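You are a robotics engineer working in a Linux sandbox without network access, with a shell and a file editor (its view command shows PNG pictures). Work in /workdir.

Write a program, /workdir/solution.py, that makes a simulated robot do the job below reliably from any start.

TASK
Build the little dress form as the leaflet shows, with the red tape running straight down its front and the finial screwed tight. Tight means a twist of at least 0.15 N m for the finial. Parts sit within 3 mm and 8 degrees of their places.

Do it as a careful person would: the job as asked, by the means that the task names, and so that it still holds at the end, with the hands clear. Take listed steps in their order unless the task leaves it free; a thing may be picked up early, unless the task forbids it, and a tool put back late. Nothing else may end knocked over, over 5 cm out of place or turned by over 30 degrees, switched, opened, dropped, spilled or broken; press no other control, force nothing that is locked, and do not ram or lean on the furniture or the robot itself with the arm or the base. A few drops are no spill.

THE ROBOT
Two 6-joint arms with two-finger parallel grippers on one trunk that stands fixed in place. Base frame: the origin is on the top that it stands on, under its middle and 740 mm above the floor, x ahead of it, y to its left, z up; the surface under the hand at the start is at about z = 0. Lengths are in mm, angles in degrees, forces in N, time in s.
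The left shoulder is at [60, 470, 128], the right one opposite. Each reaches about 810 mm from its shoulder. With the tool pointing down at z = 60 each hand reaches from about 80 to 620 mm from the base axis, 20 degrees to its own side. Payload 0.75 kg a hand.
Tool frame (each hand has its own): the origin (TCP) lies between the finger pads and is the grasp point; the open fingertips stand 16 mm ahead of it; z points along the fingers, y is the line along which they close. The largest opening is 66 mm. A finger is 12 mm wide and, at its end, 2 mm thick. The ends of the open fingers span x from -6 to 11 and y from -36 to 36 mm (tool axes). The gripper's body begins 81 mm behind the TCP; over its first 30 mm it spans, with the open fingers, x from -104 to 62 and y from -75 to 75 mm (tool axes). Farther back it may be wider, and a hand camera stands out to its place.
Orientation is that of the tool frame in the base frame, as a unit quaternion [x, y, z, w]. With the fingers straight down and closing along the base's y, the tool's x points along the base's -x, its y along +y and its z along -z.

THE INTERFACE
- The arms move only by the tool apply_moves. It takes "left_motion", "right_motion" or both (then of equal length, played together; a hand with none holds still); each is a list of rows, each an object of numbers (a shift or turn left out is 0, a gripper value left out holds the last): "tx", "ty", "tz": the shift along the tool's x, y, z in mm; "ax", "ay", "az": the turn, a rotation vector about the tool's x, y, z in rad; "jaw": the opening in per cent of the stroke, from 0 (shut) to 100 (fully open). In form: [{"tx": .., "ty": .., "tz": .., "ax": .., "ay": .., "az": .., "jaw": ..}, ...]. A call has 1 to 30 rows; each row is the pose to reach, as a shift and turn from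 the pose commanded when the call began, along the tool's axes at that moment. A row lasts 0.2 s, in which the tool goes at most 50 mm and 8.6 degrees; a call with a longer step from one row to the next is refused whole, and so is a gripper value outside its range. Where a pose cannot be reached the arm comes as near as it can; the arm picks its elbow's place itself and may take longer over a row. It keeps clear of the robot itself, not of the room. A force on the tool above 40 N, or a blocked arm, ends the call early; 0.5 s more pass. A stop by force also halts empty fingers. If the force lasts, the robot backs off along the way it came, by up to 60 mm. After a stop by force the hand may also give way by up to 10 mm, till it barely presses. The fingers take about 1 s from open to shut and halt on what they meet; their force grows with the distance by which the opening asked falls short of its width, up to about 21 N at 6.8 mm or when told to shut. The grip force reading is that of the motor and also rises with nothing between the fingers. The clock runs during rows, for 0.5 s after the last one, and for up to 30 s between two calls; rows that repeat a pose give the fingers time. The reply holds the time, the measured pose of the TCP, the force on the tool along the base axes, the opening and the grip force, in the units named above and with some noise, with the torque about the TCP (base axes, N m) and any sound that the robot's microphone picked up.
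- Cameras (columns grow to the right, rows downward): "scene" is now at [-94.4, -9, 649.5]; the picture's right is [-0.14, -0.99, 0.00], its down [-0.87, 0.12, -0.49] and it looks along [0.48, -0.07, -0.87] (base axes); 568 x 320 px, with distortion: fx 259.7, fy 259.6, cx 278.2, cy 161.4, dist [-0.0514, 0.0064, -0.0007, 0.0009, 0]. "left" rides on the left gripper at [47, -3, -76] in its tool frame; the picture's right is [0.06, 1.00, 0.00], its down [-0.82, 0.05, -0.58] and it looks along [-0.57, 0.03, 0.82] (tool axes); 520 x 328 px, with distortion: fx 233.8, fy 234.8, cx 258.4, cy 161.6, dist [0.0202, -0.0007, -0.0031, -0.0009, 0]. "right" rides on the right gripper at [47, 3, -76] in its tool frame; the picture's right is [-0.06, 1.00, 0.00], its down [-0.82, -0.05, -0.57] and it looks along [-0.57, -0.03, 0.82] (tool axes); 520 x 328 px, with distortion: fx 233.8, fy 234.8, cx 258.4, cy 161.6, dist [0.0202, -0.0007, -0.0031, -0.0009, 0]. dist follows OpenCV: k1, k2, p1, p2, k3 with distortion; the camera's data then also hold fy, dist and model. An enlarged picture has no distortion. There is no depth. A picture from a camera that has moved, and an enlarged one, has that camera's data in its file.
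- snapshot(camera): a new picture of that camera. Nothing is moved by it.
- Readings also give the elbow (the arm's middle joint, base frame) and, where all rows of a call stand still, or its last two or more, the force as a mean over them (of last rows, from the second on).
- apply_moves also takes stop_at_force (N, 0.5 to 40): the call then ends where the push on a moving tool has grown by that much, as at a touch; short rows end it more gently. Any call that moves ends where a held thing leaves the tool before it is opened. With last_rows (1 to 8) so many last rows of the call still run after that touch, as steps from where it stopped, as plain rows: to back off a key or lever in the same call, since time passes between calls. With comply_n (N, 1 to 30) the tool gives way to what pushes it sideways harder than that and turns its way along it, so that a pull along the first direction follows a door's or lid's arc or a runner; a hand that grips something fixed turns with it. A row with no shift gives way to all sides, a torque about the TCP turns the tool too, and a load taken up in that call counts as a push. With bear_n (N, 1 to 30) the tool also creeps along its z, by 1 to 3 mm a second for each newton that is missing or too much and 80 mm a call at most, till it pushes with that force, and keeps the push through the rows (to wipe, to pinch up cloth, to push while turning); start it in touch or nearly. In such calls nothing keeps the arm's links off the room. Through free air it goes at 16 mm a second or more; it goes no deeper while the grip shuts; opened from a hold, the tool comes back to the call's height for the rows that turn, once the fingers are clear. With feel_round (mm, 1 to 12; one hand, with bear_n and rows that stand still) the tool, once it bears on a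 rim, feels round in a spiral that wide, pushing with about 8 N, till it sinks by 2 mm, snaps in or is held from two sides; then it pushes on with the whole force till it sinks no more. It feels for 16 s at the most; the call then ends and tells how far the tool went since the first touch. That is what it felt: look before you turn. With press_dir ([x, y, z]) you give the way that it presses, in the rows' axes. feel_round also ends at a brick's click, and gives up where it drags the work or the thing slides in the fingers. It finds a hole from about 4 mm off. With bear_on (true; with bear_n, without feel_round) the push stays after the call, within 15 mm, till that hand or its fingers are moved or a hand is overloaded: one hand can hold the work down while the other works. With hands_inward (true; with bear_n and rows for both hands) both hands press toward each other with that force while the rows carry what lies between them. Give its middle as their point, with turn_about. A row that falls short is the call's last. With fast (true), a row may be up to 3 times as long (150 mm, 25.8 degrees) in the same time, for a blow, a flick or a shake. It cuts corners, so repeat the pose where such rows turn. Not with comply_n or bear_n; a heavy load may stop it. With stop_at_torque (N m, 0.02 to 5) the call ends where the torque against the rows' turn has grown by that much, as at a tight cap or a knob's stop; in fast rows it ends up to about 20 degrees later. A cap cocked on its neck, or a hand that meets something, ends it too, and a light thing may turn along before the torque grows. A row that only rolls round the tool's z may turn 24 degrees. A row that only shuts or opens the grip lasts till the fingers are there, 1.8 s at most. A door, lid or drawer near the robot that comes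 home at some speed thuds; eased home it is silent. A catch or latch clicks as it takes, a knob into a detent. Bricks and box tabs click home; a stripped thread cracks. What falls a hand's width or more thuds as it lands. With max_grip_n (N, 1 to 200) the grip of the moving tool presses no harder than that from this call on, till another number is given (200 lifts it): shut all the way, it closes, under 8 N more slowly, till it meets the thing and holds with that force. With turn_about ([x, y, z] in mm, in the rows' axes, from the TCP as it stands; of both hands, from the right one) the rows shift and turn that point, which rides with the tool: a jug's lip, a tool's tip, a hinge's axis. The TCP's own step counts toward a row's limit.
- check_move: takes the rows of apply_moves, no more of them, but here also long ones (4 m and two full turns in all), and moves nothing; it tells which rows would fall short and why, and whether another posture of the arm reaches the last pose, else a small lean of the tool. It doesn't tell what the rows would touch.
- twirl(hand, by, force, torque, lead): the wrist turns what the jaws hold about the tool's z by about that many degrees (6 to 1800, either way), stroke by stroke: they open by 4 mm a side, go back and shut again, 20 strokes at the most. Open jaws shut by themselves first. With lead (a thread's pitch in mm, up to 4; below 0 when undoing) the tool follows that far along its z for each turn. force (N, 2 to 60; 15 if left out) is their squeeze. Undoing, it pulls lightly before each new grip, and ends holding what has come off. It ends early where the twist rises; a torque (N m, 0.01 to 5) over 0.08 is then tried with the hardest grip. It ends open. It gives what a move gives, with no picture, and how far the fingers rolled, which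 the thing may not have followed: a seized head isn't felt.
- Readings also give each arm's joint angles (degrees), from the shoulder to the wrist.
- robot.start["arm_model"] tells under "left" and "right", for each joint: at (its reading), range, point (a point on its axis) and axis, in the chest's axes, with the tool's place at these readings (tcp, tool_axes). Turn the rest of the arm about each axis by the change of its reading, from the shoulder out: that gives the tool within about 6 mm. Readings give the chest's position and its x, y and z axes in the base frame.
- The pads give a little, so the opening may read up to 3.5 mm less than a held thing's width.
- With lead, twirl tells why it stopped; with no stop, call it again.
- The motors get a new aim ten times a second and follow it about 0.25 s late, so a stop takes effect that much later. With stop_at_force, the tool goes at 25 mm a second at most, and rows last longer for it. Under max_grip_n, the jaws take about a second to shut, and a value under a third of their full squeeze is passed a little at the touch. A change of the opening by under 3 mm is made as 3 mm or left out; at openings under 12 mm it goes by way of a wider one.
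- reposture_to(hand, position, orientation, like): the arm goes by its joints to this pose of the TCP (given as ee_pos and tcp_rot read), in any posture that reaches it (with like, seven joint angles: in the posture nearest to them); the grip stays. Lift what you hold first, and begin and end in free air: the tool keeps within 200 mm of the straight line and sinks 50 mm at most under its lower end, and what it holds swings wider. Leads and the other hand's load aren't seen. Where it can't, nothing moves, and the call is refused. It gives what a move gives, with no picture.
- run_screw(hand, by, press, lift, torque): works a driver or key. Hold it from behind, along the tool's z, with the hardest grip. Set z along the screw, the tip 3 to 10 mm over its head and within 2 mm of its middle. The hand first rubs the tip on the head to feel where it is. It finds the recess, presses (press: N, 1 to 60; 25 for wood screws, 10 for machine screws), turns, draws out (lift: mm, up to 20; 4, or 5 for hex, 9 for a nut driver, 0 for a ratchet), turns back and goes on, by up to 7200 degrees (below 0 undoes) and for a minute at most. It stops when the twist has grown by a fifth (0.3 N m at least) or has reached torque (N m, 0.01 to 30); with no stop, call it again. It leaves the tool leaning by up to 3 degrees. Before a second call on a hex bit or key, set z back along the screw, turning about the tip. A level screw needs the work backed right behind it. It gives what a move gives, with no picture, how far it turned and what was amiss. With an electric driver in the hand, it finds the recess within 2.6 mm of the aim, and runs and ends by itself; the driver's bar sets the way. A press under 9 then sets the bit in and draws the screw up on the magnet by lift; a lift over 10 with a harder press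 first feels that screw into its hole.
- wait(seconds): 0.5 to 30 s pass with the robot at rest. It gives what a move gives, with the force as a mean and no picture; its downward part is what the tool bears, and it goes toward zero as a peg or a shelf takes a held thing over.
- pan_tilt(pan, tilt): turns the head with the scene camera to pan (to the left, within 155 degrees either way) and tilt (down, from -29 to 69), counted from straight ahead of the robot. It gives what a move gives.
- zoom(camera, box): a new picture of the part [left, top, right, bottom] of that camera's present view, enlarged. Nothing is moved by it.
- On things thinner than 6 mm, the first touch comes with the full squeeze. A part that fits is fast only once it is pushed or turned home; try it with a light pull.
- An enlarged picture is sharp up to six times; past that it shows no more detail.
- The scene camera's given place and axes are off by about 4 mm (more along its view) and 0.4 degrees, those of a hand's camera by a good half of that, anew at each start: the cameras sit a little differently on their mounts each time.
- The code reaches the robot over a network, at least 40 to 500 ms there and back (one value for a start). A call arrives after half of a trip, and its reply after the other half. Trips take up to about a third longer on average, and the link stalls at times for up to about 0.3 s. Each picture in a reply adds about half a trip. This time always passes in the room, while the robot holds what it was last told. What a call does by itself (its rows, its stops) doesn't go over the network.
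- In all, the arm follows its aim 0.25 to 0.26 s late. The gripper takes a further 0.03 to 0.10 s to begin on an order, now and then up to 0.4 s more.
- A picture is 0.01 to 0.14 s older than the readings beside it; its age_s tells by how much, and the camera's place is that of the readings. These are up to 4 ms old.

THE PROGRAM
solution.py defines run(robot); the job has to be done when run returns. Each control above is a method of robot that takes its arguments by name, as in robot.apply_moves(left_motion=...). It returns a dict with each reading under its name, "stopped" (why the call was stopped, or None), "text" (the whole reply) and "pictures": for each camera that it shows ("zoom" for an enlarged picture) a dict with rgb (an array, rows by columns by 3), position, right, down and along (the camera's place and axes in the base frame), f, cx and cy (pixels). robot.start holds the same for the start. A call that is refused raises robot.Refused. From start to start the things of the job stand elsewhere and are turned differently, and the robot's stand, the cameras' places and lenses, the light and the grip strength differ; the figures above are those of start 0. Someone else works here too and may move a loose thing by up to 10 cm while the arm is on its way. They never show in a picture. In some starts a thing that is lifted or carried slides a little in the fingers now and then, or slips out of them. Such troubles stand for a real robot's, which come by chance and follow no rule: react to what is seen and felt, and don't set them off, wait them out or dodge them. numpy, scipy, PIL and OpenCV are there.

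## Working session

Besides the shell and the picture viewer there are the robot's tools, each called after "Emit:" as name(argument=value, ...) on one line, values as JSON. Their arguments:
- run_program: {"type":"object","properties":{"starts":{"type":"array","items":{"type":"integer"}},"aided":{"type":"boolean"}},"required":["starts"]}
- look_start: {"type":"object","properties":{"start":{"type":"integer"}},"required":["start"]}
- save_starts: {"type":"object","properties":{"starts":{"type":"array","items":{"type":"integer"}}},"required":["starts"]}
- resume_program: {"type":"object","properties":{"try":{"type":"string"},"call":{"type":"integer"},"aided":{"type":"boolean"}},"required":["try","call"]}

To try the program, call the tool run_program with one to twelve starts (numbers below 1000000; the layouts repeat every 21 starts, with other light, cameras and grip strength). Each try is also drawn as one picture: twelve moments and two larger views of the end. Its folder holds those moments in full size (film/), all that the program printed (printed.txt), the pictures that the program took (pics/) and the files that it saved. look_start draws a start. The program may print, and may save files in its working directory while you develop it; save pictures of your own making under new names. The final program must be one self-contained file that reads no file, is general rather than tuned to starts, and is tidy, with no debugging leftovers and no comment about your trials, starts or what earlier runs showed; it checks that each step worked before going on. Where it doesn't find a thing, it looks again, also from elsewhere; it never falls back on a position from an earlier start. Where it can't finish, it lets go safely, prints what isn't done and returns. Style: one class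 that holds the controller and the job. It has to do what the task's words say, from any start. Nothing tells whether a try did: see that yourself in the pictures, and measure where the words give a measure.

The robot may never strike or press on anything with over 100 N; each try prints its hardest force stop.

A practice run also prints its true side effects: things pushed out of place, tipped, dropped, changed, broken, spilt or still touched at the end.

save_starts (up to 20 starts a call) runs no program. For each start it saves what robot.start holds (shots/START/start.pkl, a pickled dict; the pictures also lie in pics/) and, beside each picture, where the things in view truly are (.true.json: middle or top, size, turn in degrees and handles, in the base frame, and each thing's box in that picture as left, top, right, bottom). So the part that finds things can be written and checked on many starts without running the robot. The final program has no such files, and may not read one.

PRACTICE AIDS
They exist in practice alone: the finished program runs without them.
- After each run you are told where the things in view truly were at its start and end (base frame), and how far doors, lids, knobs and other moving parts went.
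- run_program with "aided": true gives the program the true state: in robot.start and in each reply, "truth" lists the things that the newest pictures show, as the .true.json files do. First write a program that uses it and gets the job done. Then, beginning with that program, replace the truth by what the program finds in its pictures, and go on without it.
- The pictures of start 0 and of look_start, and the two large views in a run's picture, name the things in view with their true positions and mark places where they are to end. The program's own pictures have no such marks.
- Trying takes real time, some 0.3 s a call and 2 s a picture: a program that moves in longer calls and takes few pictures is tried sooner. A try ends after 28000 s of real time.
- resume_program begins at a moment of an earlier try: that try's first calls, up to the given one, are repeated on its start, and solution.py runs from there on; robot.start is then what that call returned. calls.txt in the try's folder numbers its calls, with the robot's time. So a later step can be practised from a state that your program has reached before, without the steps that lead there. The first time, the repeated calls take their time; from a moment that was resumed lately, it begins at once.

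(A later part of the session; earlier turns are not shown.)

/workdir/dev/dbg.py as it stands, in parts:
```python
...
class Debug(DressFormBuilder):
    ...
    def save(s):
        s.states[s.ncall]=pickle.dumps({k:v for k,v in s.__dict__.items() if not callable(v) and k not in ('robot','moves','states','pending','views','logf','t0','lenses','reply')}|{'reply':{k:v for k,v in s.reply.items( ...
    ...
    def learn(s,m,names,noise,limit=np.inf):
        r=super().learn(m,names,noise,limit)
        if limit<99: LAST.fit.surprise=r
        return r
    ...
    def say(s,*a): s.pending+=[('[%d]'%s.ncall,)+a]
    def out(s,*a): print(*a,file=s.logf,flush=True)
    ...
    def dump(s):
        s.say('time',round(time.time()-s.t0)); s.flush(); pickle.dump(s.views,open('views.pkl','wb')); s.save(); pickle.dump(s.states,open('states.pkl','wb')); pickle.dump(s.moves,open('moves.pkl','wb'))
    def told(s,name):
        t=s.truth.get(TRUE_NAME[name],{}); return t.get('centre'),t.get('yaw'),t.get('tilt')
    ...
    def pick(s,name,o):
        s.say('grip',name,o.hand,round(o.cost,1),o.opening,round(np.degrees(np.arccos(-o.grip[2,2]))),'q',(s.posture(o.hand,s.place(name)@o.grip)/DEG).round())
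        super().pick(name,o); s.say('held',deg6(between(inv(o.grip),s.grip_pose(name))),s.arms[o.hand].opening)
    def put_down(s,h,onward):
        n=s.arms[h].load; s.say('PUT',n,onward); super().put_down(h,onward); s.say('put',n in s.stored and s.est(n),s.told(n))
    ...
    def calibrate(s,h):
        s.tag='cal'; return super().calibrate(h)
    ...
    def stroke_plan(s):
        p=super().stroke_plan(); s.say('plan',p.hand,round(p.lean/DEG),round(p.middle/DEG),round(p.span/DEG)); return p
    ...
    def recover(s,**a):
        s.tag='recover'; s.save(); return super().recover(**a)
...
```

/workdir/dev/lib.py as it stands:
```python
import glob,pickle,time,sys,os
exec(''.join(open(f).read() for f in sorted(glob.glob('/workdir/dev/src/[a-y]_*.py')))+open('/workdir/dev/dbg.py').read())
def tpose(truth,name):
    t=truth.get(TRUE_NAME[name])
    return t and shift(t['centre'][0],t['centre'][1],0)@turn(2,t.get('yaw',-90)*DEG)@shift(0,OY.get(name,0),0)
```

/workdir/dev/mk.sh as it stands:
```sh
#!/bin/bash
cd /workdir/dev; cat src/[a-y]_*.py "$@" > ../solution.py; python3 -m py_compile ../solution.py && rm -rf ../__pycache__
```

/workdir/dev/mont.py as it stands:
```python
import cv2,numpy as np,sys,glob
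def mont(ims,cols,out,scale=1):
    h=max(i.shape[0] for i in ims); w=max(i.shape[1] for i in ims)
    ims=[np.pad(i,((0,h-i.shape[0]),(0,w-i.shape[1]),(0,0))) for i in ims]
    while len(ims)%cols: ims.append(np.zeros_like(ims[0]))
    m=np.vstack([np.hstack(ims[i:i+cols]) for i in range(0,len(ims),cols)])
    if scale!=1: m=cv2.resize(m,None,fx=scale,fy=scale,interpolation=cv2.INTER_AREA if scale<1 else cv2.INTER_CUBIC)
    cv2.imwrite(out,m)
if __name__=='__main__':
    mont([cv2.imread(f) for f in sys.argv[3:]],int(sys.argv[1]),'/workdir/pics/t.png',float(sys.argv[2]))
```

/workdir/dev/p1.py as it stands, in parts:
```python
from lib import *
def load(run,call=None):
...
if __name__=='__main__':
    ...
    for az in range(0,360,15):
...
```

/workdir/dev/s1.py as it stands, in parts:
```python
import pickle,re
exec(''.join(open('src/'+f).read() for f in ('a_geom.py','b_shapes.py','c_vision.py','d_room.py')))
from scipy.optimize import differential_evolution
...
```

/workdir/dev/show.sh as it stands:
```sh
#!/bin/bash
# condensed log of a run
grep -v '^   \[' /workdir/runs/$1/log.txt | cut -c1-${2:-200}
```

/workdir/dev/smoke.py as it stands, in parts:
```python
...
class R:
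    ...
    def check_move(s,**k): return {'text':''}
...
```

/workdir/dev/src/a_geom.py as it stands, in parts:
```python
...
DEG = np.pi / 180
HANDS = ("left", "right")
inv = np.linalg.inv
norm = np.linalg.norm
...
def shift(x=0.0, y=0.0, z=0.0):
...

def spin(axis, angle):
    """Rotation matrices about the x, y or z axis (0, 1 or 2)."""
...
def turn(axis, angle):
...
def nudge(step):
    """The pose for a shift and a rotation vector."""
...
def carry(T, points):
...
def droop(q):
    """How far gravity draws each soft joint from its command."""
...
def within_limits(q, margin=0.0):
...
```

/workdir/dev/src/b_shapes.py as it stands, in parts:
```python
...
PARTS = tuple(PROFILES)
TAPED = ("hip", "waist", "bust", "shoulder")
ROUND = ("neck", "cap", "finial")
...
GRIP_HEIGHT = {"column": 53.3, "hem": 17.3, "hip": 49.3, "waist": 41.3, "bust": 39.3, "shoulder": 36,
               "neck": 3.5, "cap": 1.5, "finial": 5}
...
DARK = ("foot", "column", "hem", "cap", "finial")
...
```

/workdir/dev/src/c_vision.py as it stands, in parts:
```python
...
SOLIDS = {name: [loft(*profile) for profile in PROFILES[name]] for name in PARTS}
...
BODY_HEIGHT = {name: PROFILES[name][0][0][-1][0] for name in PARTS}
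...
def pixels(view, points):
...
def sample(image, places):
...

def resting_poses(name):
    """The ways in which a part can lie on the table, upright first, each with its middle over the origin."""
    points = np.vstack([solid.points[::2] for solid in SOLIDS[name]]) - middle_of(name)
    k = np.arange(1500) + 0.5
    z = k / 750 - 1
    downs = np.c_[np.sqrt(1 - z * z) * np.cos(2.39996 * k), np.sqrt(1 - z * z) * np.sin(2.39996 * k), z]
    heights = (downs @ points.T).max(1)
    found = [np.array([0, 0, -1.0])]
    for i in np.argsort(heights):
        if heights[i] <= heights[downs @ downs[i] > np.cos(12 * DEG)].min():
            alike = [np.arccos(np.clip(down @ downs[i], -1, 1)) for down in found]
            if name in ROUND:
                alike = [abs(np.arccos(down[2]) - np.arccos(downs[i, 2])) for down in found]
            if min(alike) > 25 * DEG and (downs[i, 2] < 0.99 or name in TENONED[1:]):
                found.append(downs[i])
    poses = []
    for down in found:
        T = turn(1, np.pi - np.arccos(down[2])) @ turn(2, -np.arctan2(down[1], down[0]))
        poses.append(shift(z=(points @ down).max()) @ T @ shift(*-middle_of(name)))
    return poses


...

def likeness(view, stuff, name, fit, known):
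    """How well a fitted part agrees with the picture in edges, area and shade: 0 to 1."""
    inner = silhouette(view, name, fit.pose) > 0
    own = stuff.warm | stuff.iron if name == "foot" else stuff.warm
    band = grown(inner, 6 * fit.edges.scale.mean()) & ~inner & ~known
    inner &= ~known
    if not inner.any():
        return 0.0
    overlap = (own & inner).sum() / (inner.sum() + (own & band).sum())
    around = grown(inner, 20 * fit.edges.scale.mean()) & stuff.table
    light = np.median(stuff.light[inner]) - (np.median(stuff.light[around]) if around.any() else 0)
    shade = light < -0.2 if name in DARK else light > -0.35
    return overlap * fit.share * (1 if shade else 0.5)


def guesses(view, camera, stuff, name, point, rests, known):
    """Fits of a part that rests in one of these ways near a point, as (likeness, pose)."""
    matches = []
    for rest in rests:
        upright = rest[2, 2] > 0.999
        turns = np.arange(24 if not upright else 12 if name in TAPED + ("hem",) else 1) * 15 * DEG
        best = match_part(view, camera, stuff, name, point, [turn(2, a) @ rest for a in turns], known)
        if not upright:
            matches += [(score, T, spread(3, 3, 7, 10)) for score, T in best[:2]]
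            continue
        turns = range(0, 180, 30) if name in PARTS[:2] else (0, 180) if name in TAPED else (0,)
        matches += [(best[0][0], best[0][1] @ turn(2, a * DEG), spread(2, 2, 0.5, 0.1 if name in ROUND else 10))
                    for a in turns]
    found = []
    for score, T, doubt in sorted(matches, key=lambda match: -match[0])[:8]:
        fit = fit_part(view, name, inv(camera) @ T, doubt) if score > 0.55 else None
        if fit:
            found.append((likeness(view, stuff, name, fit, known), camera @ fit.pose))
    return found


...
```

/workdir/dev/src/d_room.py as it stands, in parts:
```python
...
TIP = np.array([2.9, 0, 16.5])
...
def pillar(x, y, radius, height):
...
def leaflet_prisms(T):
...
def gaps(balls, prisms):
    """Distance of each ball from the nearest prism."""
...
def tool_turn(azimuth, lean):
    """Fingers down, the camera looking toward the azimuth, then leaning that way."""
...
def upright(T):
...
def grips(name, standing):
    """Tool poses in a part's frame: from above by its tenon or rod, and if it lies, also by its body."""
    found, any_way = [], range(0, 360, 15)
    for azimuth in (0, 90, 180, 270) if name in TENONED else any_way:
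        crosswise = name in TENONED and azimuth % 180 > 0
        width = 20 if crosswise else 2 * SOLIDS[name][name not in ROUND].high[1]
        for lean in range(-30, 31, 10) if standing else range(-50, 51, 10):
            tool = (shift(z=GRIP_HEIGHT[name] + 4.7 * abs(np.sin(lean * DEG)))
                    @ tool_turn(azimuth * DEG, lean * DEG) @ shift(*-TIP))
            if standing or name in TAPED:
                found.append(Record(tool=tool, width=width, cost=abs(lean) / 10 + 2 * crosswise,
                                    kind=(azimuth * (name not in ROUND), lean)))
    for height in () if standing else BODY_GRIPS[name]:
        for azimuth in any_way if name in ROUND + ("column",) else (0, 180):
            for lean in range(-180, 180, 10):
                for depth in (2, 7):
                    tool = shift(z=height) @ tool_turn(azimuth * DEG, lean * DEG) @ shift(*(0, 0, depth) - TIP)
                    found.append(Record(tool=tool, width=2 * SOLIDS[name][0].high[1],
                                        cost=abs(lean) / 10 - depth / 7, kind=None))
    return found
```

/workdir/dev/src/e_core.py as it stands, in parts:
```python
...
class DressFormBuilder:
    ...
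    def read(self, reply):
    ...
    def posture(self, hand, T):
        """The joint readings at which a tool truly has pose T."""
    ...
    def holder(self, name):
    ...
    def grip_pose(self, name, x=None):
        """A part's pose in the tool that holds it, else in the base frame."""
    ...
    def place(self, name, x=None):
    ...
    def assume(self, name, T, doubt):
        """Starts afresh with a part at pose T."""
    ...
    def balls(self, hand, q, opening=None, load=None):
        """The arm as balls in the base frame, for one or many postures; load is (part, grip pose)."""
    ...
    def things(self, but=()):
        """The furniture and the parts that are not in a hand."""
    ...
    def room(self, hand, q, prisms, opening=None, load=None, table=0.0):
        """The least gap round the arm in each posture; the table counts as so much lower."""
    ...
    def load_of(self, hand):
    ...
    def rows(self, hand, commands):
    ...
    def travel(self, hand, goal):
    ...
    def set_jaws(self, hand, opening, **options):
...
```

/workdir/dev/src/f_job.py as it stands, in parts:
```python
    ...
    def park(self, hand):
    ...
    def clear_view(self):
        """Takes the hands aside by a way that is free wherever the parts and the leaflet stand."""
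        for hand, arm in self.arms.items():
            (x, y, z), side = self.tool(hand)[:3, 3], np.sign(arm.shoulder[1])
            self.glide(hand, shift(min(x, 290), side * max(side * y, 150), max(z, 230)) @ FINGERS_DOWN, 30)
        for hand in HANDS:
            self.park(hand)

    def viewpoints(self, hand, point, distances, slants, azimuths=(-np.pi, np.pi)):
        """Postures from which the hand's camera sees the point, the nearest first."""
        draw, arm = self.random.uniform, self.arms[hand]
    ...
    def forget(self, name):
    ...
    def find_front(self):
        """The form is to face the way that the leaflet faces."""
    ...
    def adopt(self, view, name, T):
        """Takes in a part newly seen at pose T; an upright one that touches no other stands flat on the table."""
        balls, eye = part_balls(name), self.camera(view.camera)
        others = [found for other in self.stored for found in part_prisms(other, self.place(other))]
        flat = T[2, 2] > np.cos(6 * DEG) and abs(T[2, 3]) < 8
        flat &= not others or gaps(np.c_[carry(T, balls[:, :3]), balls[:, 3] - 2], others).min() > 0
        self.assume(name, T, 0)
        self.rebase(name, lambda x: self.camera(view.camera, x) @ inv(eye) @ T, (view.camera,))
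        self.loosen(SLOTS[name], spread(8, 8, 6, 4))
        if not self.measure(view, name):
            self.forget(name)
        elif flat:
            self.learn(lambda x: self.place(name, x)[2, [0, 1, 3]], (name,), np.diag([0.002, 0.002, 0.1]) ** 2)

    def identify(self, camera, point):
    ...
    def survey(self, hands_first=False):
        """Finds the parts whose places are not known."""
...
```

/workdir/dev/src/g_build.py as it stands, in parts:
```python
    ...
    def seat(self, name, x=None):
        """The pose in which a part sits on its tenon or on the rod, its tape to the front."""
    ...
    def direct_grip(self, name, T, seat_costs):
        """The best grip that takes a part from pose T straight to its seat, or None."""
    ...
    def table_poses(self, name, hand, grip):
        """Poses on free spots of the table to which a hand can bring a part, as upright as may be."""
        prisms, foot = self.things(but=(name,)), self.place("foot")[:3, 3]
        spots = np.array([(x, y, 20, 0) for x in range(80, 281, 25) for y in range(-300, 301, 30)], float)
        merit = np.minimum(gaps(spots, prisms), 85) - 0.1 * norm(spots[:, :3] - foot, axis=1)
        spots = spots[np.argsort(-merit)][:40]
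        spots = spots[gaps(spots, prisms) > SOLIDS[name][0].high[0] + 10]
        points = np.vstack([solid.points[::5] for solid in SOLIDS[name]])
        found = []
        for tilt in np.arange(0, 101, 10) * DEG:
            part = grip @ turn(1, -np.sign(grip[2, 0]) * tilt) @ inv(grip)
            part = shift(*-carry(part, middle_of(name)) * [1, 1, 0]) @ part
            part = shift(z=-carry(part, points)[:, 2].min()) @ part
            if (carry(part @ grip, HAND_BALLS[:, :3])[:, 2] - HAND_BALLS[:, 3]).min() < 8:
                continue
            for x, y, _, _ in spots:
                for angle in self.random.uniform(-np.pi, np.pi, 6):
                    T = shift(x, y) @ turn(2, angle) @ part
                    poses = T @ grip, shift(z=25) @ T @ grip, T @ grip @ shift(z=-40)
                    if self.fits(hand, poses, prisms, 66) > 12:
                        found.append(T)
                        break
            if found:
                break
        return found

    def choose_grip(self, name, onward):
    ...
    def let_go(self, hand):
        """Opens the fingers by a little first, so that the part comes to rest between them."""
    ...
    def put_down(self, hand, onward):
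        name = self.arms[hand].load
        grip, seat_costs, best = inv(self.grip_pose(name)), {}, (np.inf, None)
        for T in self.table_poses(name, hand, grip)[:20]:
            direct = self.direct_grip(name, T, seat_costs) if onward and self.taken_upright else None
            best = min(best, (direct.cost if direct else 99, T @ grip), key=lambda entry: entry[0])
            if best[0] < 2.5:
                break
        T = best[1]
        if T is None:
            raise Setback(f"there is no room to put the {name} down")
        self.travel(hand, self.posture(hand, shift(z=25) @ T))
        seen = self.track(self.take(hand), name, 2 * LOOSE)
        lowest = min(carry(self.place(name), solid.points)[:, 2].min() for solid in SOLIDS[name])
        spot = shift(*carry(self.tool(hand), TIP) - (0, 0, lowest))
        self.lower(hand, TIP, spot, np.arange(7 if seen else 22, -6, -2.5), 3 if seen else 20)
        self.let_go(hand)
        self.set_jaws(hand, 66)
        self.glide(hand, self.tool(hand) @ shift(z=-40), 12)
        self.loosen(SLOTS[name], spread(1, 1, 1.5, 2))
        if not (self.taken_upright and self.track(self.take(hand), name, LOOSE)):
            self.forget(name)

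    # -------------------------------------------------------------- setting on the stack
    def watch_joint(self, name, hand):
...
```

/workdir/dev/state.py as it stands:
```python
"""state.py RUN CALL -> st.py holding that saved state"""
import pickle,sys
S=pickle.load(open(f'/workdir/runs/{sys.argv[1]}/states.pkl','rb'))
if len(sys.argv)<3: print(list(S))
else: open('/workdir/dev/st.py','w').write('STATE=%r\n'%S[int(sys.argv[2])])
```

View /workdir/pics/t.png

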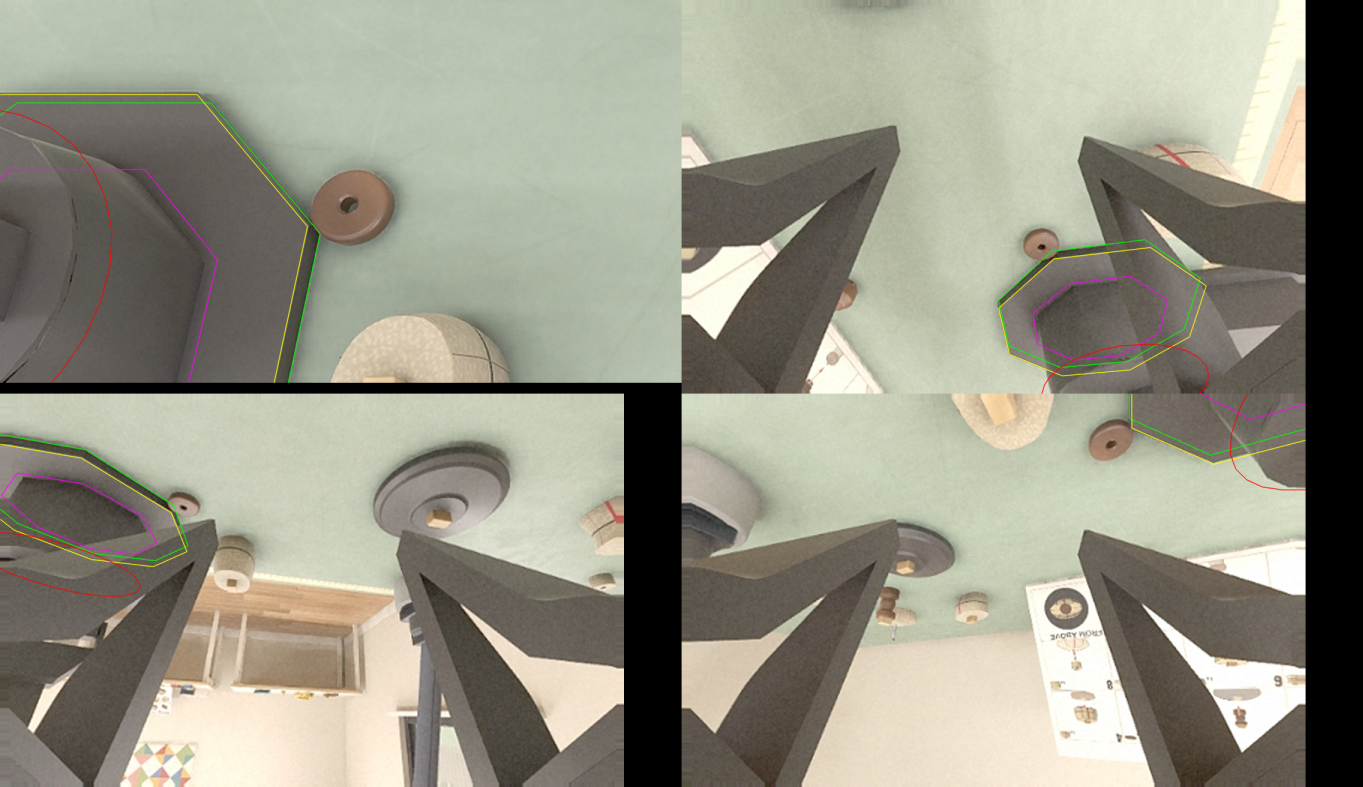

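```bash
cd /workdir/dev; grep -l check_move e*.py; for f in $(grep -l check_move e*.py | tail -2); do echo "== $f"; head -40 $f | cut -c1-220; done; grep -n 'pillar(x' src_old*/d_room.py
```

```text
e1.py
e8.py
== e1.py
def run(robot):
    d=Dev(robot)
    h='right'
    T=T_of(DOWN,[180,-50,110])
    T0=T_of(DOWN,[250,-250,200])
    t=time.time()
    r=d.move(h,T0); print(r['text'],r['pictures'].keys(), time.time()-t)
    print(d.err(h,T0))
    r=d.move(h,T); print(d.err(h,T))
    r=d.upd(robot.wait(seconds=2)); print(d.err(h,T), r['text'])
    d.snap(h,'foot0')
    d.zoom(h,[130,100,390,264],'foot0z')
    for ax in range(3):
        for v in [1,2,3,4,6,8,7,6,5,4,2,0,-3,0]:
            T2=T.copy(); T2[ax,3]+=v
            r=d.move(h,T2); print(ax,v,d.err(h,T),r[h+'_force'],r[h+'_joint angles'])
    print(robot.check_move(right_motion=[dict(tz=-100),dict(tz=-170),dict(tz=-190),dict(tz=-220),dict(tz=-260)]))
    print(robot.check_move(right_motion=[dict(tx=30),dict(tx=50),dict(tx=70),dict(tx=100),dict(tx=130)]))
    d.dump()
== e8.py
def run(robot):
    s=Debug(robot); s.clear_view(); h='left'; arm=s.arms[h]
    def chk(Ts):
        o=forward(arm.shoulder,arm.command)
        r=robot.check_move(**{h+'_motion':[dict(zip(ROW_KEYS,between(o,T).tolist())) for T in Ts]}); return r
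    r=chk([shift(106,324,z)@tool_turn(-115*DEG,0) for z in (150,100,60,50,40,30,20)]); print(r)
    out=[]; rng=np.random.default_rng(0); t0=time.time()
    while len(out)<260:
        c=(60,470) if len(out)<110 else (0,0)
        a=rng.uniform(-2.6,0.3) if c[0] else rng.uniform(-1.2,2.2); d=rng.uniform(125,200) if c[0] else rng.uniform(70,150)
        p=(c[0]+d*np.cos(a),c[1]+d*np.sin(a),rng.choice([20,20,50,70])); az=rng.uniform(-np.pi,np.pi); le=rng.uniform(-25,25)*DEG
        T=shift(*p)@tool_turn(az,le); q=s.posture(h,T)
        if not within_limits(q): continue
        gap=s.room(h,q,s.furniture,table=50)
        if not -12<gap<35: continue
        T1=shift(200,250,200)@tool_turn(-q[5]+s.posture(h,shift(200,250,200)@FINGERS_DOWN)[5],0)
        Tm=forward(arm.shoulder,(arm.q+s.posture(h,T1))/2)
        r=chk([Tm,T1,shift(z=60)@T,T]); out.append((q,gap,r['text']))
    print(time.time()-t0); pickle.dump(out,open('chk.pkl','wb'))
    print(s.x.sum())
src_old1/d_room.py:21:def pillar(x, y, radius, height):
src_old1/d_room.py:47:        found += [pillar(x, y, 125, 34), pillar(x, y, 105, 88),
src_old2/d_room.py:22:def pillar(x, y, radius, height):
src_old2/d_room.py:48:        found += [pillar(x, y, 125, 34), pillar(x, y, 105, 88),
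src_old3/d_room.py:23:def pillar(x, y, radius, height):
src_old3/d_room.py:49:        found += [pillar(x, y, 125, 34), pillar(x, y, 105, 88),
```

```bash
cd /workdir/dev; ls ../runs/*/chk.pkl; python3 - <<'E'
import pickle,glob,collections,re
o=pickle.load(open(glob.glob('/workdir/runs/*/chk.pkl')[0],'rb'))
c=collections.Counter(re.sub(r'[-\d.]+','#',t)[:330] for q,g,t in o)
for k,v in c.most_common(8): print(v,k)
print([t for q,g,t in o if 'short' in t][:3])
E
cat > e19.py <<'E'
def work(s):
    s.clear_view(); h='left'; arm=s.arms[h]; robot=s.robot; out=[]
    S=pickle.loads(OLD); s.x=S['x']; s.stored=S['stored']; s.furniture=S['furniture'][:3]
    T=s.place('cap'); name='cap'
    s.travel(h,s.posture(h,shift(140,280,150)@tool_turn(290*DEG,-20*DEG)))
    for opening in (66,46):
      s.set_jaws(h,opening)
      for az in (255,270,285,300,315,330):
        row=[]
        for lean in range(-50,11,10):
            tool=shift(*T[:3,3])@shift(z=GRIP_HEIGHT[name] + 4.7 * abs(np.sin(lean * DEG)))@ tool_turn(az * DEG, lean * DEG) @ shift(*-TIP)
            run=[s.posture(h,P) for P in (tool@shift(z=-60),tool@shift(z=-25),tool@shift(z=-10),tool)]
            r=robot.check_move(left_motion=s.rows(h,[q-droop(q) for q in run]))['text']; out.append((opening,az,lean,run,r))
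    pickle.dump(out,open('chk.pkl','wb'))
E
python3 state.py 045_start11 380; sed -i 's/^STATE=/OLD=/' st.py; ./mk.sh dbg.py st.py e19.py
```

```text
ls: cannot access '../runs/*/chk.pkl': No such file or directory
Traceback (most recent call last):
  File "<stdin>", line 2, in <module>
IndexError: list index out of range
```

Emit:
run_program(starts=[11], aided=true)

```text
start 11: the program ran to its end; ended at 25 s after 91 calls; force stops 0; side effects: none; picture: runs/046_start11/film.png
truly, at the start (base frame, mm): turned column middle [278.0, -23.0, 32.0], turned -168.0 degrees; hem plate middle [188.0, -204.0, 14.0], turned -120.0 degrees; hip section middle [19.0, 303.0, 30.0], turned 2.0 degrees; waist section middle [213.0, -89.0, 26.0], turned 175.0 degrees; bust section middle [365.0, 94.0, 25.0], turned -61.0 degrees; shoulder section middle [370.0, -90.0, 33.0], turned 28.0 degrees; neck piece middle [88.0, -235.0, 9.0], turned -133.0 degrees; neck cap middle [112.0, 354.0, 5.0], turned 48.0 degrees; finial middle [309.0, 379.0, 15.0], turned 21.0 degrees; leaflet middle [443.0, 417.0, 133.0], turned -90.0 degrees; iron foot middle [180.0, 100.0, 17.0], turned -90.0 degrees
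truly, at the end (base frame, mm): turned column middle [278.0, -23.0, 32.0], turned -168.0 degrees; hem plate middle [188.0, -204.0, 14.0], turned -120.0 degrees; hip section middle [19.0, 303.0, 30.0], turned 2.0 degrees; waist section middle [213.0, -89.0, 26.0], turned 175.0 degrees; bust section middle [365.0, 94.0, 25.0], turned -61.0 degrees; shoulder section middle [370.0, -90.0, 33.0], turned 28.0 degrees; neck piece middle [88.0, -235.0, 9.0], turned -133.0 degrees; neck cap middle [112.0, 354.0, 5.0], turned 48.0 degrees; finial middle [309.0, 379.0, 15.0], turned 21.0 degrees; iron foot middle [180.0, 100.0, 17.0], turned -90.0 degrees; leaflet middle [443.0, 417.0, 133.0], turned -90.0 degrees
```

```bash
cd /workdir/dev; cat ../runs/046_start11/log.txt; python3 - <<'E'
import pickle,glob,collections,re
o=pickle.load(open('/workdir/runs/046_start11/chk.pkl','rb'))
c=collections.Counter(re.sub(r'[-\d.]+','#',r[-1])[:400] for r in o)
keys=[k for k,v in c.most_common()]
for i,(k,v) in enumerate(c.most_common(8)): print(i,v,k)
for op in (66,46):
  for az in (255,270,285,300,315,330):
    print(op,az,[keys.index(re.sub(r'[-\d.]+','#',r[-1])[:400]) for r in o if r[0]==op and r[1]==az])
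print([r[-1] for r in o if r[0]==46 and r[1]==300])
E
```

```text
[91] time 17
0 47 every row is in reach
1 15 left hand would fall short: row #, #, # (row #: the arm would meet the robot's body; short by # mm and # degrees; no clear posture reaches the last pose from here; it does with the tool turned by [#, #, #] degrees about the base axes)
2 7 left hand would fall short: row #, #, #, # (row #: the arm would meet the robot's body; short by # mm and # degrees; no clear posture reaches the last pose from here; it does with the tool turned by [#, #, #] degrees about the base axes)
3 6 left hand would fall short: row #, #, #, # (row #: the arm would meet the robot's body; short by # mm and # degrees; no clear posture reaches the last pose from here)
4 3 left hand would fall short: row #, # (row #: the arm would meet the robot's body; short by # mm and # degrees; no clear posture reaches the last pose from here; it does with the tool turned by [#, #, #] degrees about the base axes)
5 2 left hand would fall short: row #, # (row #: the arm would meet the robot's body; short by # mm and # degrees; another posture of the arm reaches the last pose)
6 2 left hand would fall short: row # (row #: the arm would meet the robot's body; short by # mm and # degrees; no clear posture reaches the last pose from here; it does with the tool turned by [#, #, #] degrees about the base axes)
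7 1 left hand would fall short: row #, #, # (row #: the arm would meet the robot's body; short by # mm and # degrees; no clear posture reaches the last pose from here)
66 255 [0, 0, 0, 4, 1, 2, 3]
66 270 [0, 0, 0, 0, 4, 1, 2]
66 285 [0, 0, 0, 0, 0, 5, 1]
66 300 [0, 0, 0, 0, 0, 1, 2]
66 315 [0, 0, 0, 0, 1, 1, 3]
66 330 [0, 0, 6, 1, 7, 3, 3]
46 255 [0, 0, 0, 6, 1, 1, 2]
46 270 [0, 0, 0, 0, 8, 1, 2]
46 285 [0, 0, 0, 0, 0, 5, 1]
46 300 [0, 0, 0, 0, 0, 1, 2]
46 315 [0, 0, 0, 0, 1, 1, 3]
46 330 [0, 0, 0, 4, 1, 2, 3]
['every row is in reach', 'every row is in reach', 'every row is in reach', 'every row is in reach', 'every row is in reach', "left hand would fall short: row 2, 3, 4 (row 2: the arm would meet the robot's body; short by 3.0 mm and 0.0 degrees; no clear posture reaches the last pose from here; it does with the tool turned by [4.0, 14.0, -1.0] degrees about the base axes)", "left hand would fall short: row 1, 2, 3, 4 (row 1: the arm would meet the robot's body; short by 5.0 mm and 1.0 degrees; no clear posture reaches the last pose from here; it does with the tool turned by [26.0, 15.0, -1.0] degrees about the base axes)"]
```

```bash
cd /workdir/dev; cat > p3.py <<'E'
from p1 import *
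import re
s=load('045_start11',380); o=pickle.load(open('/workdir/runs/046_start11/chk.pkl','rb'))
B=[];Y=[]
for op,az,lean,run,t in o:
    bad=[int(k) for k in re.findall(r'\d+',t.split('(')[0])]
    for i,q in enumerate(run): B.append(s.balls('left',q,op)); Y.append(i+1 in bad)
B=np.array(B)[:,4:];Y=np.array(Y)
for h in (60,75,88,100,120,140,160,180):
  for r in (90,):
    g=gaps(B,[pillar(60,470,r,h)]).min(1); print(h,r,'refused',np.percentile(g[Y],[0,50,90,100]).round(),'ok',np.percentile(g[~Y],[0,5,20,50]).round())
E
python3 p3.py
```

```text
60 90 refused [-14.   5.  14.  19.] ok [10. 14. 20. 28.]
75 90 refused [-26.  -1.  12.  18.] ok [ 8. 14. 19. 28.]
88 90 refused [-27.  -2.  10.  16.] ok [ 4. 10. 18. 27.]
100 90 refused [-27. -10.   8.  16.] ok [-6.  5. 15. 27.]
120 90 refused [-42. -18.   2.  16.] ok [-13.  -9.  10.  25.]
140 90 refused [-50. -27.  -4.  14.] ok [-29. -11.   9.  25.]
160 90 refused [-52. -27.  -4.  14.] ok [-31. -14.   6.  25.]
180 90 refused [-52. -27.  -4.  14.] ok [-43. -26.   6.  25.]
```

```bash
cd /workdir/dev; sed -i 's/pillar(x, y, 125, 34), pillar(x, y, 105, 88),/pillar(x, y, 112, 12), pillar(x, y, 105, 88),/' src/d_room.py
cat > p4.py <<'E'
"""plan every pick of every layout offline"""
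from lib import *
import json
def make(st,seed,jitter=0):
    S=pickle.load(open(f'/workdir/shots/{st}/start.pkl','rb')); tr={}
    for f in glob.glob(f'/workdir/shots/{st}/pics/*.true.json'):
        for t in json.load(open(f)).get('things',[]): tr[t['name']]=t
    s=DressFormBuilder(Record(start=S)); rng=np.random.default_rng(seed*100+st)
    s.x[:48]=0.7*rng.multivariate_normal(np.zeros(48),s.P[:48,:48]); off=shift(*rng.normal(0,4,2))
    foot={0:(180,0),19:(120,50)}.get(st,(180,-50))
    for n in PARTS:
        T=tpose(tr,n)
        if T is None and n=='foot': T=shift(*foot)@turn(2,-np.pi/2)
        if T is not None: s.assume(n,off@T,0)
    L=tr.get('leaflet')
    if L: T=shift(L['centre'][0],L['centre'][1])@turn(2,L['yaw']*DEG)@shift(y=-95); s.furniture+=leaflet_prisms(T); s.front=-T[:3,1]
    else: s.front=np.array([1.,0,0])
    for a in s.arms.values(): a.calibrated=True
    s.stack=['foot']; return s
if __name__=='__main__':
  for st in range(20):
    s=make(st,int(sys.argv[1])); row=[]
    for n in PARTS[1:]:
        if n in s.stored:
            o=s.direct_grip(n,s.place(n),{})
            if o: row.append('%s%.0f'%(o.hand[0],o.cost))
            else:
                try: o=s.choose_grip(n,False); row.append('VIA-%s-%s%.0f'%(n,o.hand[0],o.cost))
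                except Setback: row.append('NONE-%s%s'%(n,s.place(n)[:2,3].round()))
        else: row.append('?')
        s.assume(n,s.seat(n),0); s.stack.append(n)
    p=s.stroke_plan(); print(st,s.place('foot')[:2,3].round(),*row,p.hand,round(p.lean/DEG),round(p.span/DEG),flush=True)
E
python3 - <<'E'
from p1 import *
for r in ('045_start11','045_start1'):
    s=load(r); print(inv(s.furniture[-3].into)[:3,3],inv(s.furniture[-1].into)[:3,3])
E
(python3 p4.py 0 > o1.txt &  python3 p4.py 1 > o2.txt; wait); cat o1.txt; grep -E 'VIA|NONE' o2.txt
```

```text
[415.25 421.37 132.31] [437.83 421.75  50.  ]
[475.56 229.45 132.31] [498.11 228.25  50.  ]
0 [187.   5.] l0 r0 l0 r1 l1 r3 r3 l3 l3 left 25 160
1 [182. -46.] l1 r0 r1 r1 r1 r1 r2 l4 l7 right 10 170
2 [173. -45.] l0 r0 l1 r0 l2 r2 r2 l4 l4 right 5 170
3 [181. -46.] l0 r0 r0 r0 l2 r1 r2 r2 l4 right 10 170
4 [188. -52.] l1 VIA-hem-r18 l3 r0 l3 r0 r1 r4 l5 right 5 170
5 [179. -51.] l0 r0 l1 r0 l2 r0 r3 r4 r2 right 5 170
6 [180.  44.] l0 r1 l0 r2 l0 l3 r4 l2 l2 left 10 170
7 [177. -42.] r0 r0 l1 r0 l2 r1 r2 l4 l4 right 25 160
8 [176. -51.] l1 r1 l1 r0 l2 r1 r2 l4 r3 right 0 170
9 [175.  46.] l0 r1 l0 r2 l0 r3 r4 l2 l2 left 5 165
10 [182.  49.] l0 r3 l0 r2 l2 l2 l3 l2 l2 left 5 170
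11 [182.  97.] l0 r2 l1 l2 l0 l3 r6 l4 l1 left 0 170
12 [179. -48.] l3 r3 l1 r0 l3 r0 r2 l4 l4 right 0 170
13 [182. -44.] l0 r0 l3 r1 l2 r1 r2 l4 r2 right 0 170
14 [183. -46.] l3 r0 l1 r0 r0 r1 r2 l4 l4 right 10 170
15 [184.  46.] l0 r1 l0 r2 l0 l1 l3 l2 l2 left 0 170
16 [135.  99.] l0 r2 l0 VIA-waist-r0 l0 l3 r5 l1 l1 left 0 170
17 [182. -53.] r1 r2 l1 r0 r1 r1 r9 r4 l5 right 0 170
18 [178. -52.] l0 r0 l1 r0 r2 r2 r2 l4 r3 right 0 170
19 [126.  54.] r1 l0 r1 l0 l0 l0 l1 l2 r4 left 0 170
4 [175. -40.] l0 VIA-hem-r20 l3 r0 l2 r1 r2 l4 l4 right 5 170
```

```bash
cd /workdir/dev; for s in 1 2 6 12 16 9; do echo "=== $s"; ./show.sh 045_start$s 190 | grep -E 'SETBACK|STOP|SOUND|REFUSED|PUT|put|False|END|time|TRACK|wrench|snug|straight|plan|FLIP'; done; grep -E 'identify.*hem:0.[6-9]' ../runs/045_start19/log.txt
```

```text
=== 1
[414] PUT finial True
[429] put [ 132.3   89.6   14.4 -152.8    0.5] ([136.0, 92.0, 15.0], 7.0, 0)
[469] plan right 0 -285 170
[582] snug 12 0.0
[625] wrench [0.08 0.09 0.16 0.15 0.15 0.15 0.17 0.18 0.2  0.24 0.24] 25.2
[628] straight [-0.3  1.3 -0.1 -1. ] ('-90.0 92.0 95.0 -87.0 -90.0 -91.0 -91.0', [179.0, -48.0, 249.0], ([179.0, -48.0, 288.0], 76.0, 0))
[640] END [] [0.24] [-0.2 -0.3 -0.5 -0.7 -0.8 -1.  -0.1] ('-90.0 92.0 95.0 -88.0 -90.0 -91.0 -91.0', [179.0, -49.0, 249.0], ([180.0, -49.0, 288.0], 76.0, 0))
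[640] time 1283
=== 2
[190] TRACK waist right False  v63
[190] SETBACK the waist is not where it was ['advance', 'advance', 'pick', 'pick']
[194] TRACK waist scene False  v65
[220] PUT waist True
[234] put [ 105.8 -177.7   26.2 -160.9    0.5] ([111.0, -178.0, 26.0], -161.0, 0)
[492] plan right 5 -285 170
[507] snug 77 6.0
[555] wrench [0.02 0.02 0.02 0.03 0.05 0.02 0.04 0.01 0.03 0.03 0.02 0.01 0.04] 25.5
[674] snug 80 0.1
[719] wrench [0.04 0.01 0.04 0.05 0.04 0.09 0.13 0.13 0.15 0.16 0.13 0.11] 25.4
[725] TRACK finial scene False  v163
[746] wrench [0.12 0.2  0.17 0.21 0.2  0.14] 25.2
[752] straight [ 0.   2.4 -0.  -0.1] ('-90.0 -88.0 -85.0 -87.0 -89.0 -91.0 -89.0', [179.0, -48.0, 249.0], ([180.0, -48.0, 288.0], -54.0, 0))
[763] END [] [0.16 0.21] [-0.  -0.  -0.  -0.1 -0.1 -0.1 -0. ] ('-90.0 -88.0 -85.0 -87.0 -89.0 -91.0 -89.0', [179.0, -50.0, 249.0], ([180.0, -50.0, 288.0], -54.0, 0))
[763] time 1701
=== 6
[61] TRACK column left False  v31
[61] SETBACK the column is not where it was ['advance', 'advance', 'pick', 'pick']
[65] TRACK column scene False  v33
[138] TRACK hem right True [-0.4 -0.2 -4.5 -0.2  0.   0.4] v60
[307] TRACK shoulder left True [ 0.3  0.2 -2.6  1.7 -1.2  4.2] v102
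[463] plan left 0 -435 170
[574] snug -3 0.0
[610] wrench [0.03 0.05 0.09 0.1  0.18 0.15 0.21 0.26] 25.2
[613] straight [ 0.9  0.7 -0.1 -0.8] ('-90.0 92.0 93.0 -89.0 -92.0 -93.0 -91.0', [180.0, 51.0, 249.0], ([180.0, 51.0, 289.0], 6.0, 0))
[625] END [] [0.24] [-0.1 -0.3 -0.4 -0.5 -0.6 -0.8  0. ] ('-90.0 92.0 93.0 -89.0 -91.0 -93.0 -91.0', [179.0, 50.0, 249.0], ([180.0, 50.0, 288.0], 6.0, 0))
[625] time 1223
=== 12
[114] STOP ["right hand out of reach, approached as far as the arm can: row 2 (row 2: the arm would meet the robot's body; short by 3.0 mm and 0.0 degrees)"]
[114] SETBACK the right arm did not get through: it fell short ['lower', 'trim', 'send', 'send']
[129] TRACK hip scene False  v52
[487] plan right 0 -285 170
[605] snug 16 0.0
[611] TRACK finial scene False  v157
[646] wrench [0.1  0.15 0.13 0.13 0.19 0.14 0.19 0.22 0.21 0.25] 25.3
[649] straight [-0.5 -1.1 -0.6 -0.4] ('-90.0 92.0 93.0 -89.0 -92.0 -92.0 -90.0', [178.0, -52.0, 249.0], ([179.0, -52.0, 289.0], 149.0, 1))
[661] END [] [0.23] [-0.1 -0.1 -0.2 -0.3 -0.3 -0.4 -0.1] ('-90.0 92.0 93.0 -89.0 -92.0 -92.0 -90.0', [179.0, -50.0, 249.0], ([180.0, -50.0, 288.0], 149.0, 0))
[661] time 1475
=== 16
[194] PUT waist True
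[207] put [281.7  58.1  26.5 176.4   0.5] ([283.0, 57.0, 26.0], 176.0, 0)
[264] TRACK bust left True [-0.2 -0.1 -5.9  0.3  0.9 -1.2] v79
[408] TRACK neck scene False  v113
[448] TRACK shoulder scene True [ 1.1  0.4  0.  -0.1  0.  -1.5] v121
[467] plan left 0 -440 170
[471] TRACK finial scene False  v126
[577] snug 18 0.5
[614] wrench [0.12 0.13 0.16 0.19 0.2  0.18 0.2  0.2  0.13] 25.8
[620] straight [ 0.  -0.6 -0.4 -0. ] ('-90.0 92.0 -87.0 -90.0 -92.0 -92.0 -90.0', [129.0, 100.0, 249.0], ([130.0, 100.0, 288.0], -108.0, 0))
[631] END [] [0.2] [-0.  -0.  -0.  -0.  -0.  -0.  -0.1] ('-90.0 92.0 -87.0 -90.0 -92.0 -92.0 -90.0', [129.0, 99.0, 249.0], ([130.0, 99.0, 288.0], -109.0, 0))
[631] time 1330
=== 9
[447] plan left 10 -432 165
[568] snug 69 0.2
[592] wrench [0.09 0.13 0.22 0.23] 25.3
[595] straight [ 1.   0.8  0.2 -1.3] ('-90.0 93.0 -85.0 -87.0 -89.0 -89.0 -91.0', [180.0, 50.0, 249.0], ([181.0, 51.0, 288.0], 1.0, 0))
[606] END [] [0.23] [-0.2 -0.4 -0.7 -0.9 -1.1 -1.3  0.4] ('-90.0 92.0 -85.0 -87.0 -90.0 -89.0 -91.0', [180.0, 50.0, 249.0], ([180.0, 50.0, 288.0], 1.0, 0))
[606] time 1294
[18] identify v11 [188. 230.] hem:0.86/-1.0 hem:0.86/-1.0 hem:0.86/-1.0 hem:0.85/1.0
[157] identify v71 [142. 158.] hem:0.65/-1.0 hem:0.65/-1.0 hem:0.62/-0.9 hem:0.57/-1.0
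[249] identify v130 [200. 150.] hem:0.97/-1.0 hem:0.96/-1.0 hem:0.96/-1.0 hem:0.93/-1.0
[340] identify v190 [191. 192.] hem:0.98/-1.0 hem:0.98/-1.0 hem:0.97/-1.0 hem:0.94/-1.0
[374] identify v199 [191. 190.] hem:0.92/0.0 hem:0.92/-0.0 hem:0.92/0.0 hem:0.90/-0.0
```

```bash
cd /workdir/dev; R=../runs/045_start19; python3 mont.py 3 0.4 $R/v011.jpg $R/v071.jpg $R/v130.jpg $R/v190.jpg $R/v199.jpg ../runs/045_start12/v052.jpg ../runs/045_start16/v113.jpg ../runs/045_start16/v126.jpg ../runs/045_start2/v163.jpg
```

```text
(no output)
```

View /workdir/pics/t.png

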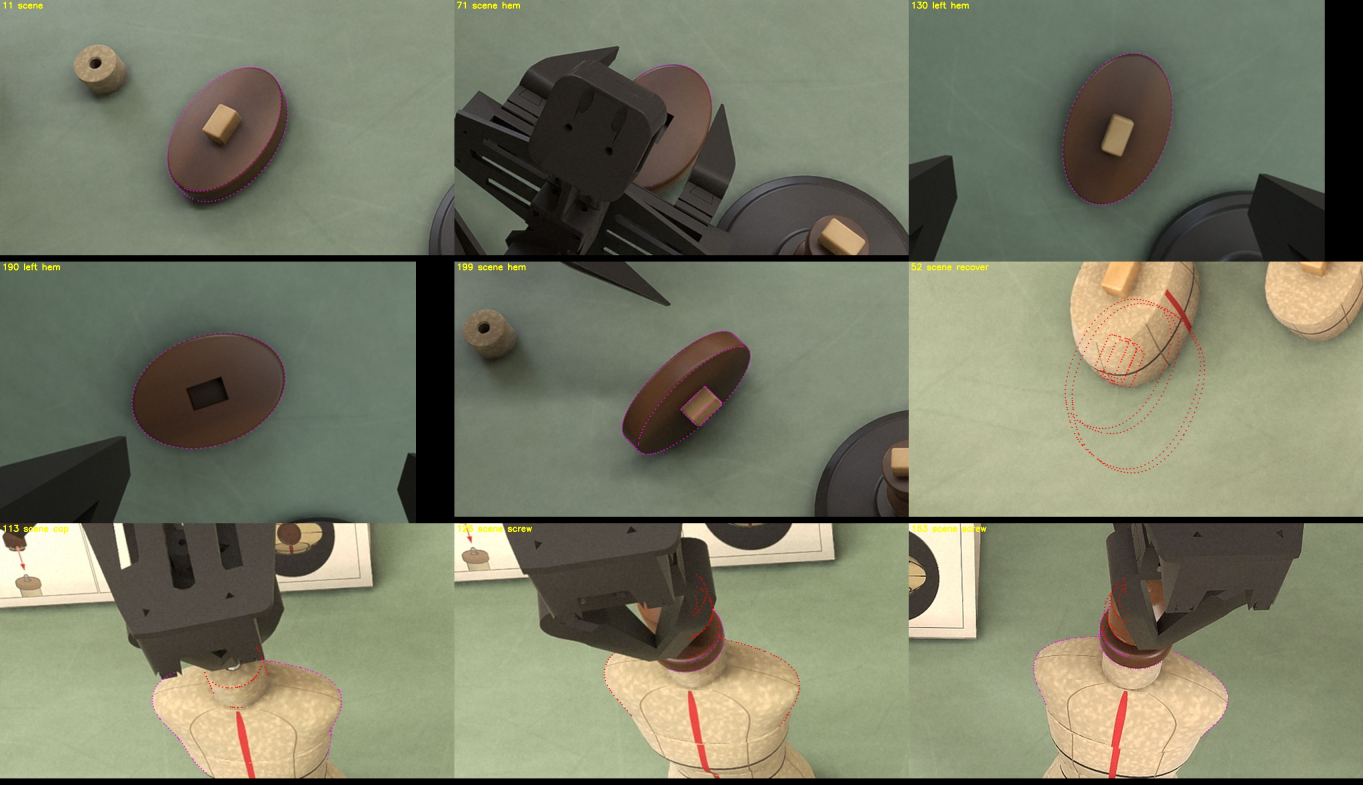

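```bash
cd /workdir/dev; cp -r src src_old4; python3 - <<'E'
def sub(f,a,b):
    s=open('src/'+f).read(); assert s.count(a)==1,(f,a,s.count(a)); open('src/'+f,'w').write(s.replace(a,b))
sub('c_vision.py','''def likeness(view, stuff, name, fit, known):''','''def right_side_up(view, stuff, T, light):
    """Whether the hem plate, whose outline is alike from both sides, shows its pale tenon where pose T would."""
    toward = inv(T)[2, 3] / norm(T[:3, 3])
    at = pixels(view, carry(T, np.array([[0, 0, (BODY_HEIGHT["hem"] + 8) * (toward > 0)]])))
    return abs(toward) < 0.4 or (sample(stuff.light, at[None]).item() > light + 0.3) == (toward > 0)


def likeness(view, stuff, name, fit, known):''')
sub('c_vision.py','''    light = np.median(stuff.light[inner]) - (np.median(stuff.light[around]) if around.any() else 0)
    shade = light < -0.2 if name in DARK else light > -0.35
    return overlap * fit.share * (1 if shade else 0.5)
''','''    light, ground = np.median(stuff.light[inner]), np.median(stuff.light[around]) if around.any() else 0
    shade = light < ground - 0.2 if name in DARK else light > ground - 0.35
    shade &= name != "hem" or right_side_up(view, stuff, fit.pose, light)
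    return overlap * fit.share * (1 if shade else 0.5)
''')
sub('c_vision.py','''found.append((likeness(view, stuff, name, fit, known), camera @ fit.pose))''','''found.append((likeness(view, stuff, name, fit, known) - 0.03 * (T[2, 2] < 0.99), camera @ fit.pose))''')
sub('d_room.py','if standing or name in TAPED:','if standing or name not in ROUND:')
sub('f_job.py','''        """Takes in a part newly seen at pose T; an upright one that touches no other stands flat on the table."""''','''        """Takes in a part newly seen at pose T; one that touches no other rests on the table."""''')
sub('f_job.py','''        flat = T[2, 2] > np.cos(6 * DEG) and abs(T[2, 3]) < 8
        flat &= not others or gaps(np.c_[carry(T, balls[:, :3]), balls[:, 3] - 2], others).min() > 0
''','''        alone = not others or gaps(np.c_[carry(T, balls[:, :3]), balls[:, 3] - 2], others).min() > 0
''')
sub('f_job.py','''        elif flat:
            self.learn(lambda x: self.place(name, x)[2, [0, 1, 3]], (name,), np.diag([0.002, 0.002, 0.1]) ** 2)
''','''        elif alone and T[2, 2] > np.cos(6 * DEG) and abs(T[2, 3]) < 8:
            self.learn(lambda x: self.place(name, x)[2, [0, 1, 3]], (name,), np.diag([0.002, 0.002, 0.1]) ** 2)
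        elif alone:
            self.learn(lambda x: np.array([lowest(name, self.place(name, x))]), (name,), np.eye(1))
''')
sub('c_vision.py','''def resting_poses(name):''','''def lowest(name, T):
    return min(carry(T, solid.points)[:, 2].min() for solid in SOLIDS[name])


def resting_poses(name):''')
sub('g_build.py','''        points = np.vstack([solid.points[::5] for solid in SOLIDS[name]])
''','')
sub('g_build.py','''shift(z=-carry(part, points)[:, 2].min()) @ part''','''shift(z=-lowest(name, part)) @ part''')
sub('g_build.py','''        lowest = min(carry(self.place(name), solid.points)[:, 2].min() for solid in SOLIDS[name])
        spot = shift(*carry(self.tool(hand), TIP) - (0, 0, lowest))
''','''        spot = shift(*carry(self.tool(hand), TIP) - (0, 0, lowest(name, self.place(name))))
''')
sub('g_build.py','''            self.forget(name)

    # -------------------------------------------------------------- setting''','''            self.park(hand)
            self.forget(name)

    # -------------------------------------------------------------- setting''')
E
cat > e20.py <<'E'
def work(s):
    s.clear_view(); s.find_front(); s.survey()
    for h in HANDS: s.calibrate(h)
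    rng=np.random.default_rng(int(abs(s.robot.start['left_ee_pos'][0])*10))
    for name in rng.permutation(PARTS[1:])[:6]:
        name=str(name); s.tag='drop '+name; s.say('=====',name)
        try:
            s.survey(); s.pick(name,s.choose_grip(name,False)); h=s.holder(name); grip=inv(s.grip_pose(name))
            for T in s.table_poses(name,h,grip)*5:
                T=shift(z=rng.uniform(25,50))@T@nudge([0,0,0,*(rng.uniform(35,60)*DEG*spin(2,rng.uniform(0,7))[0])])@grip; q=s.posture(h,T)
                if within_limits(q,4*DEG) and s.room(h,q,s.things(),load=s.load_of(h))>5: break
            s.travel(h,q); s.let_go(h); s.set_jaws(h,66); s.forget(name); s.recover(keep_load=False)
        except Setback: s.recover(keep_load=False); continue
        s.say('dropped',s.told(name))
        for k in range(5):
            try:
                s.save(); s.survey()
                if upright(s.place(name)): s.say('UP',name,k,s.told(name)); break
                s.pick(name,s.choose_grip(name,False)); s.put_down(s.holder(name),False)
            except Setback as e:
                s.recover(keep_load=False)
                if 'no hand' in str(e): break
                if 'not found' in str(e): return
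E
./mk.sh dbg.py e20.py
```

```text
(no output)
```

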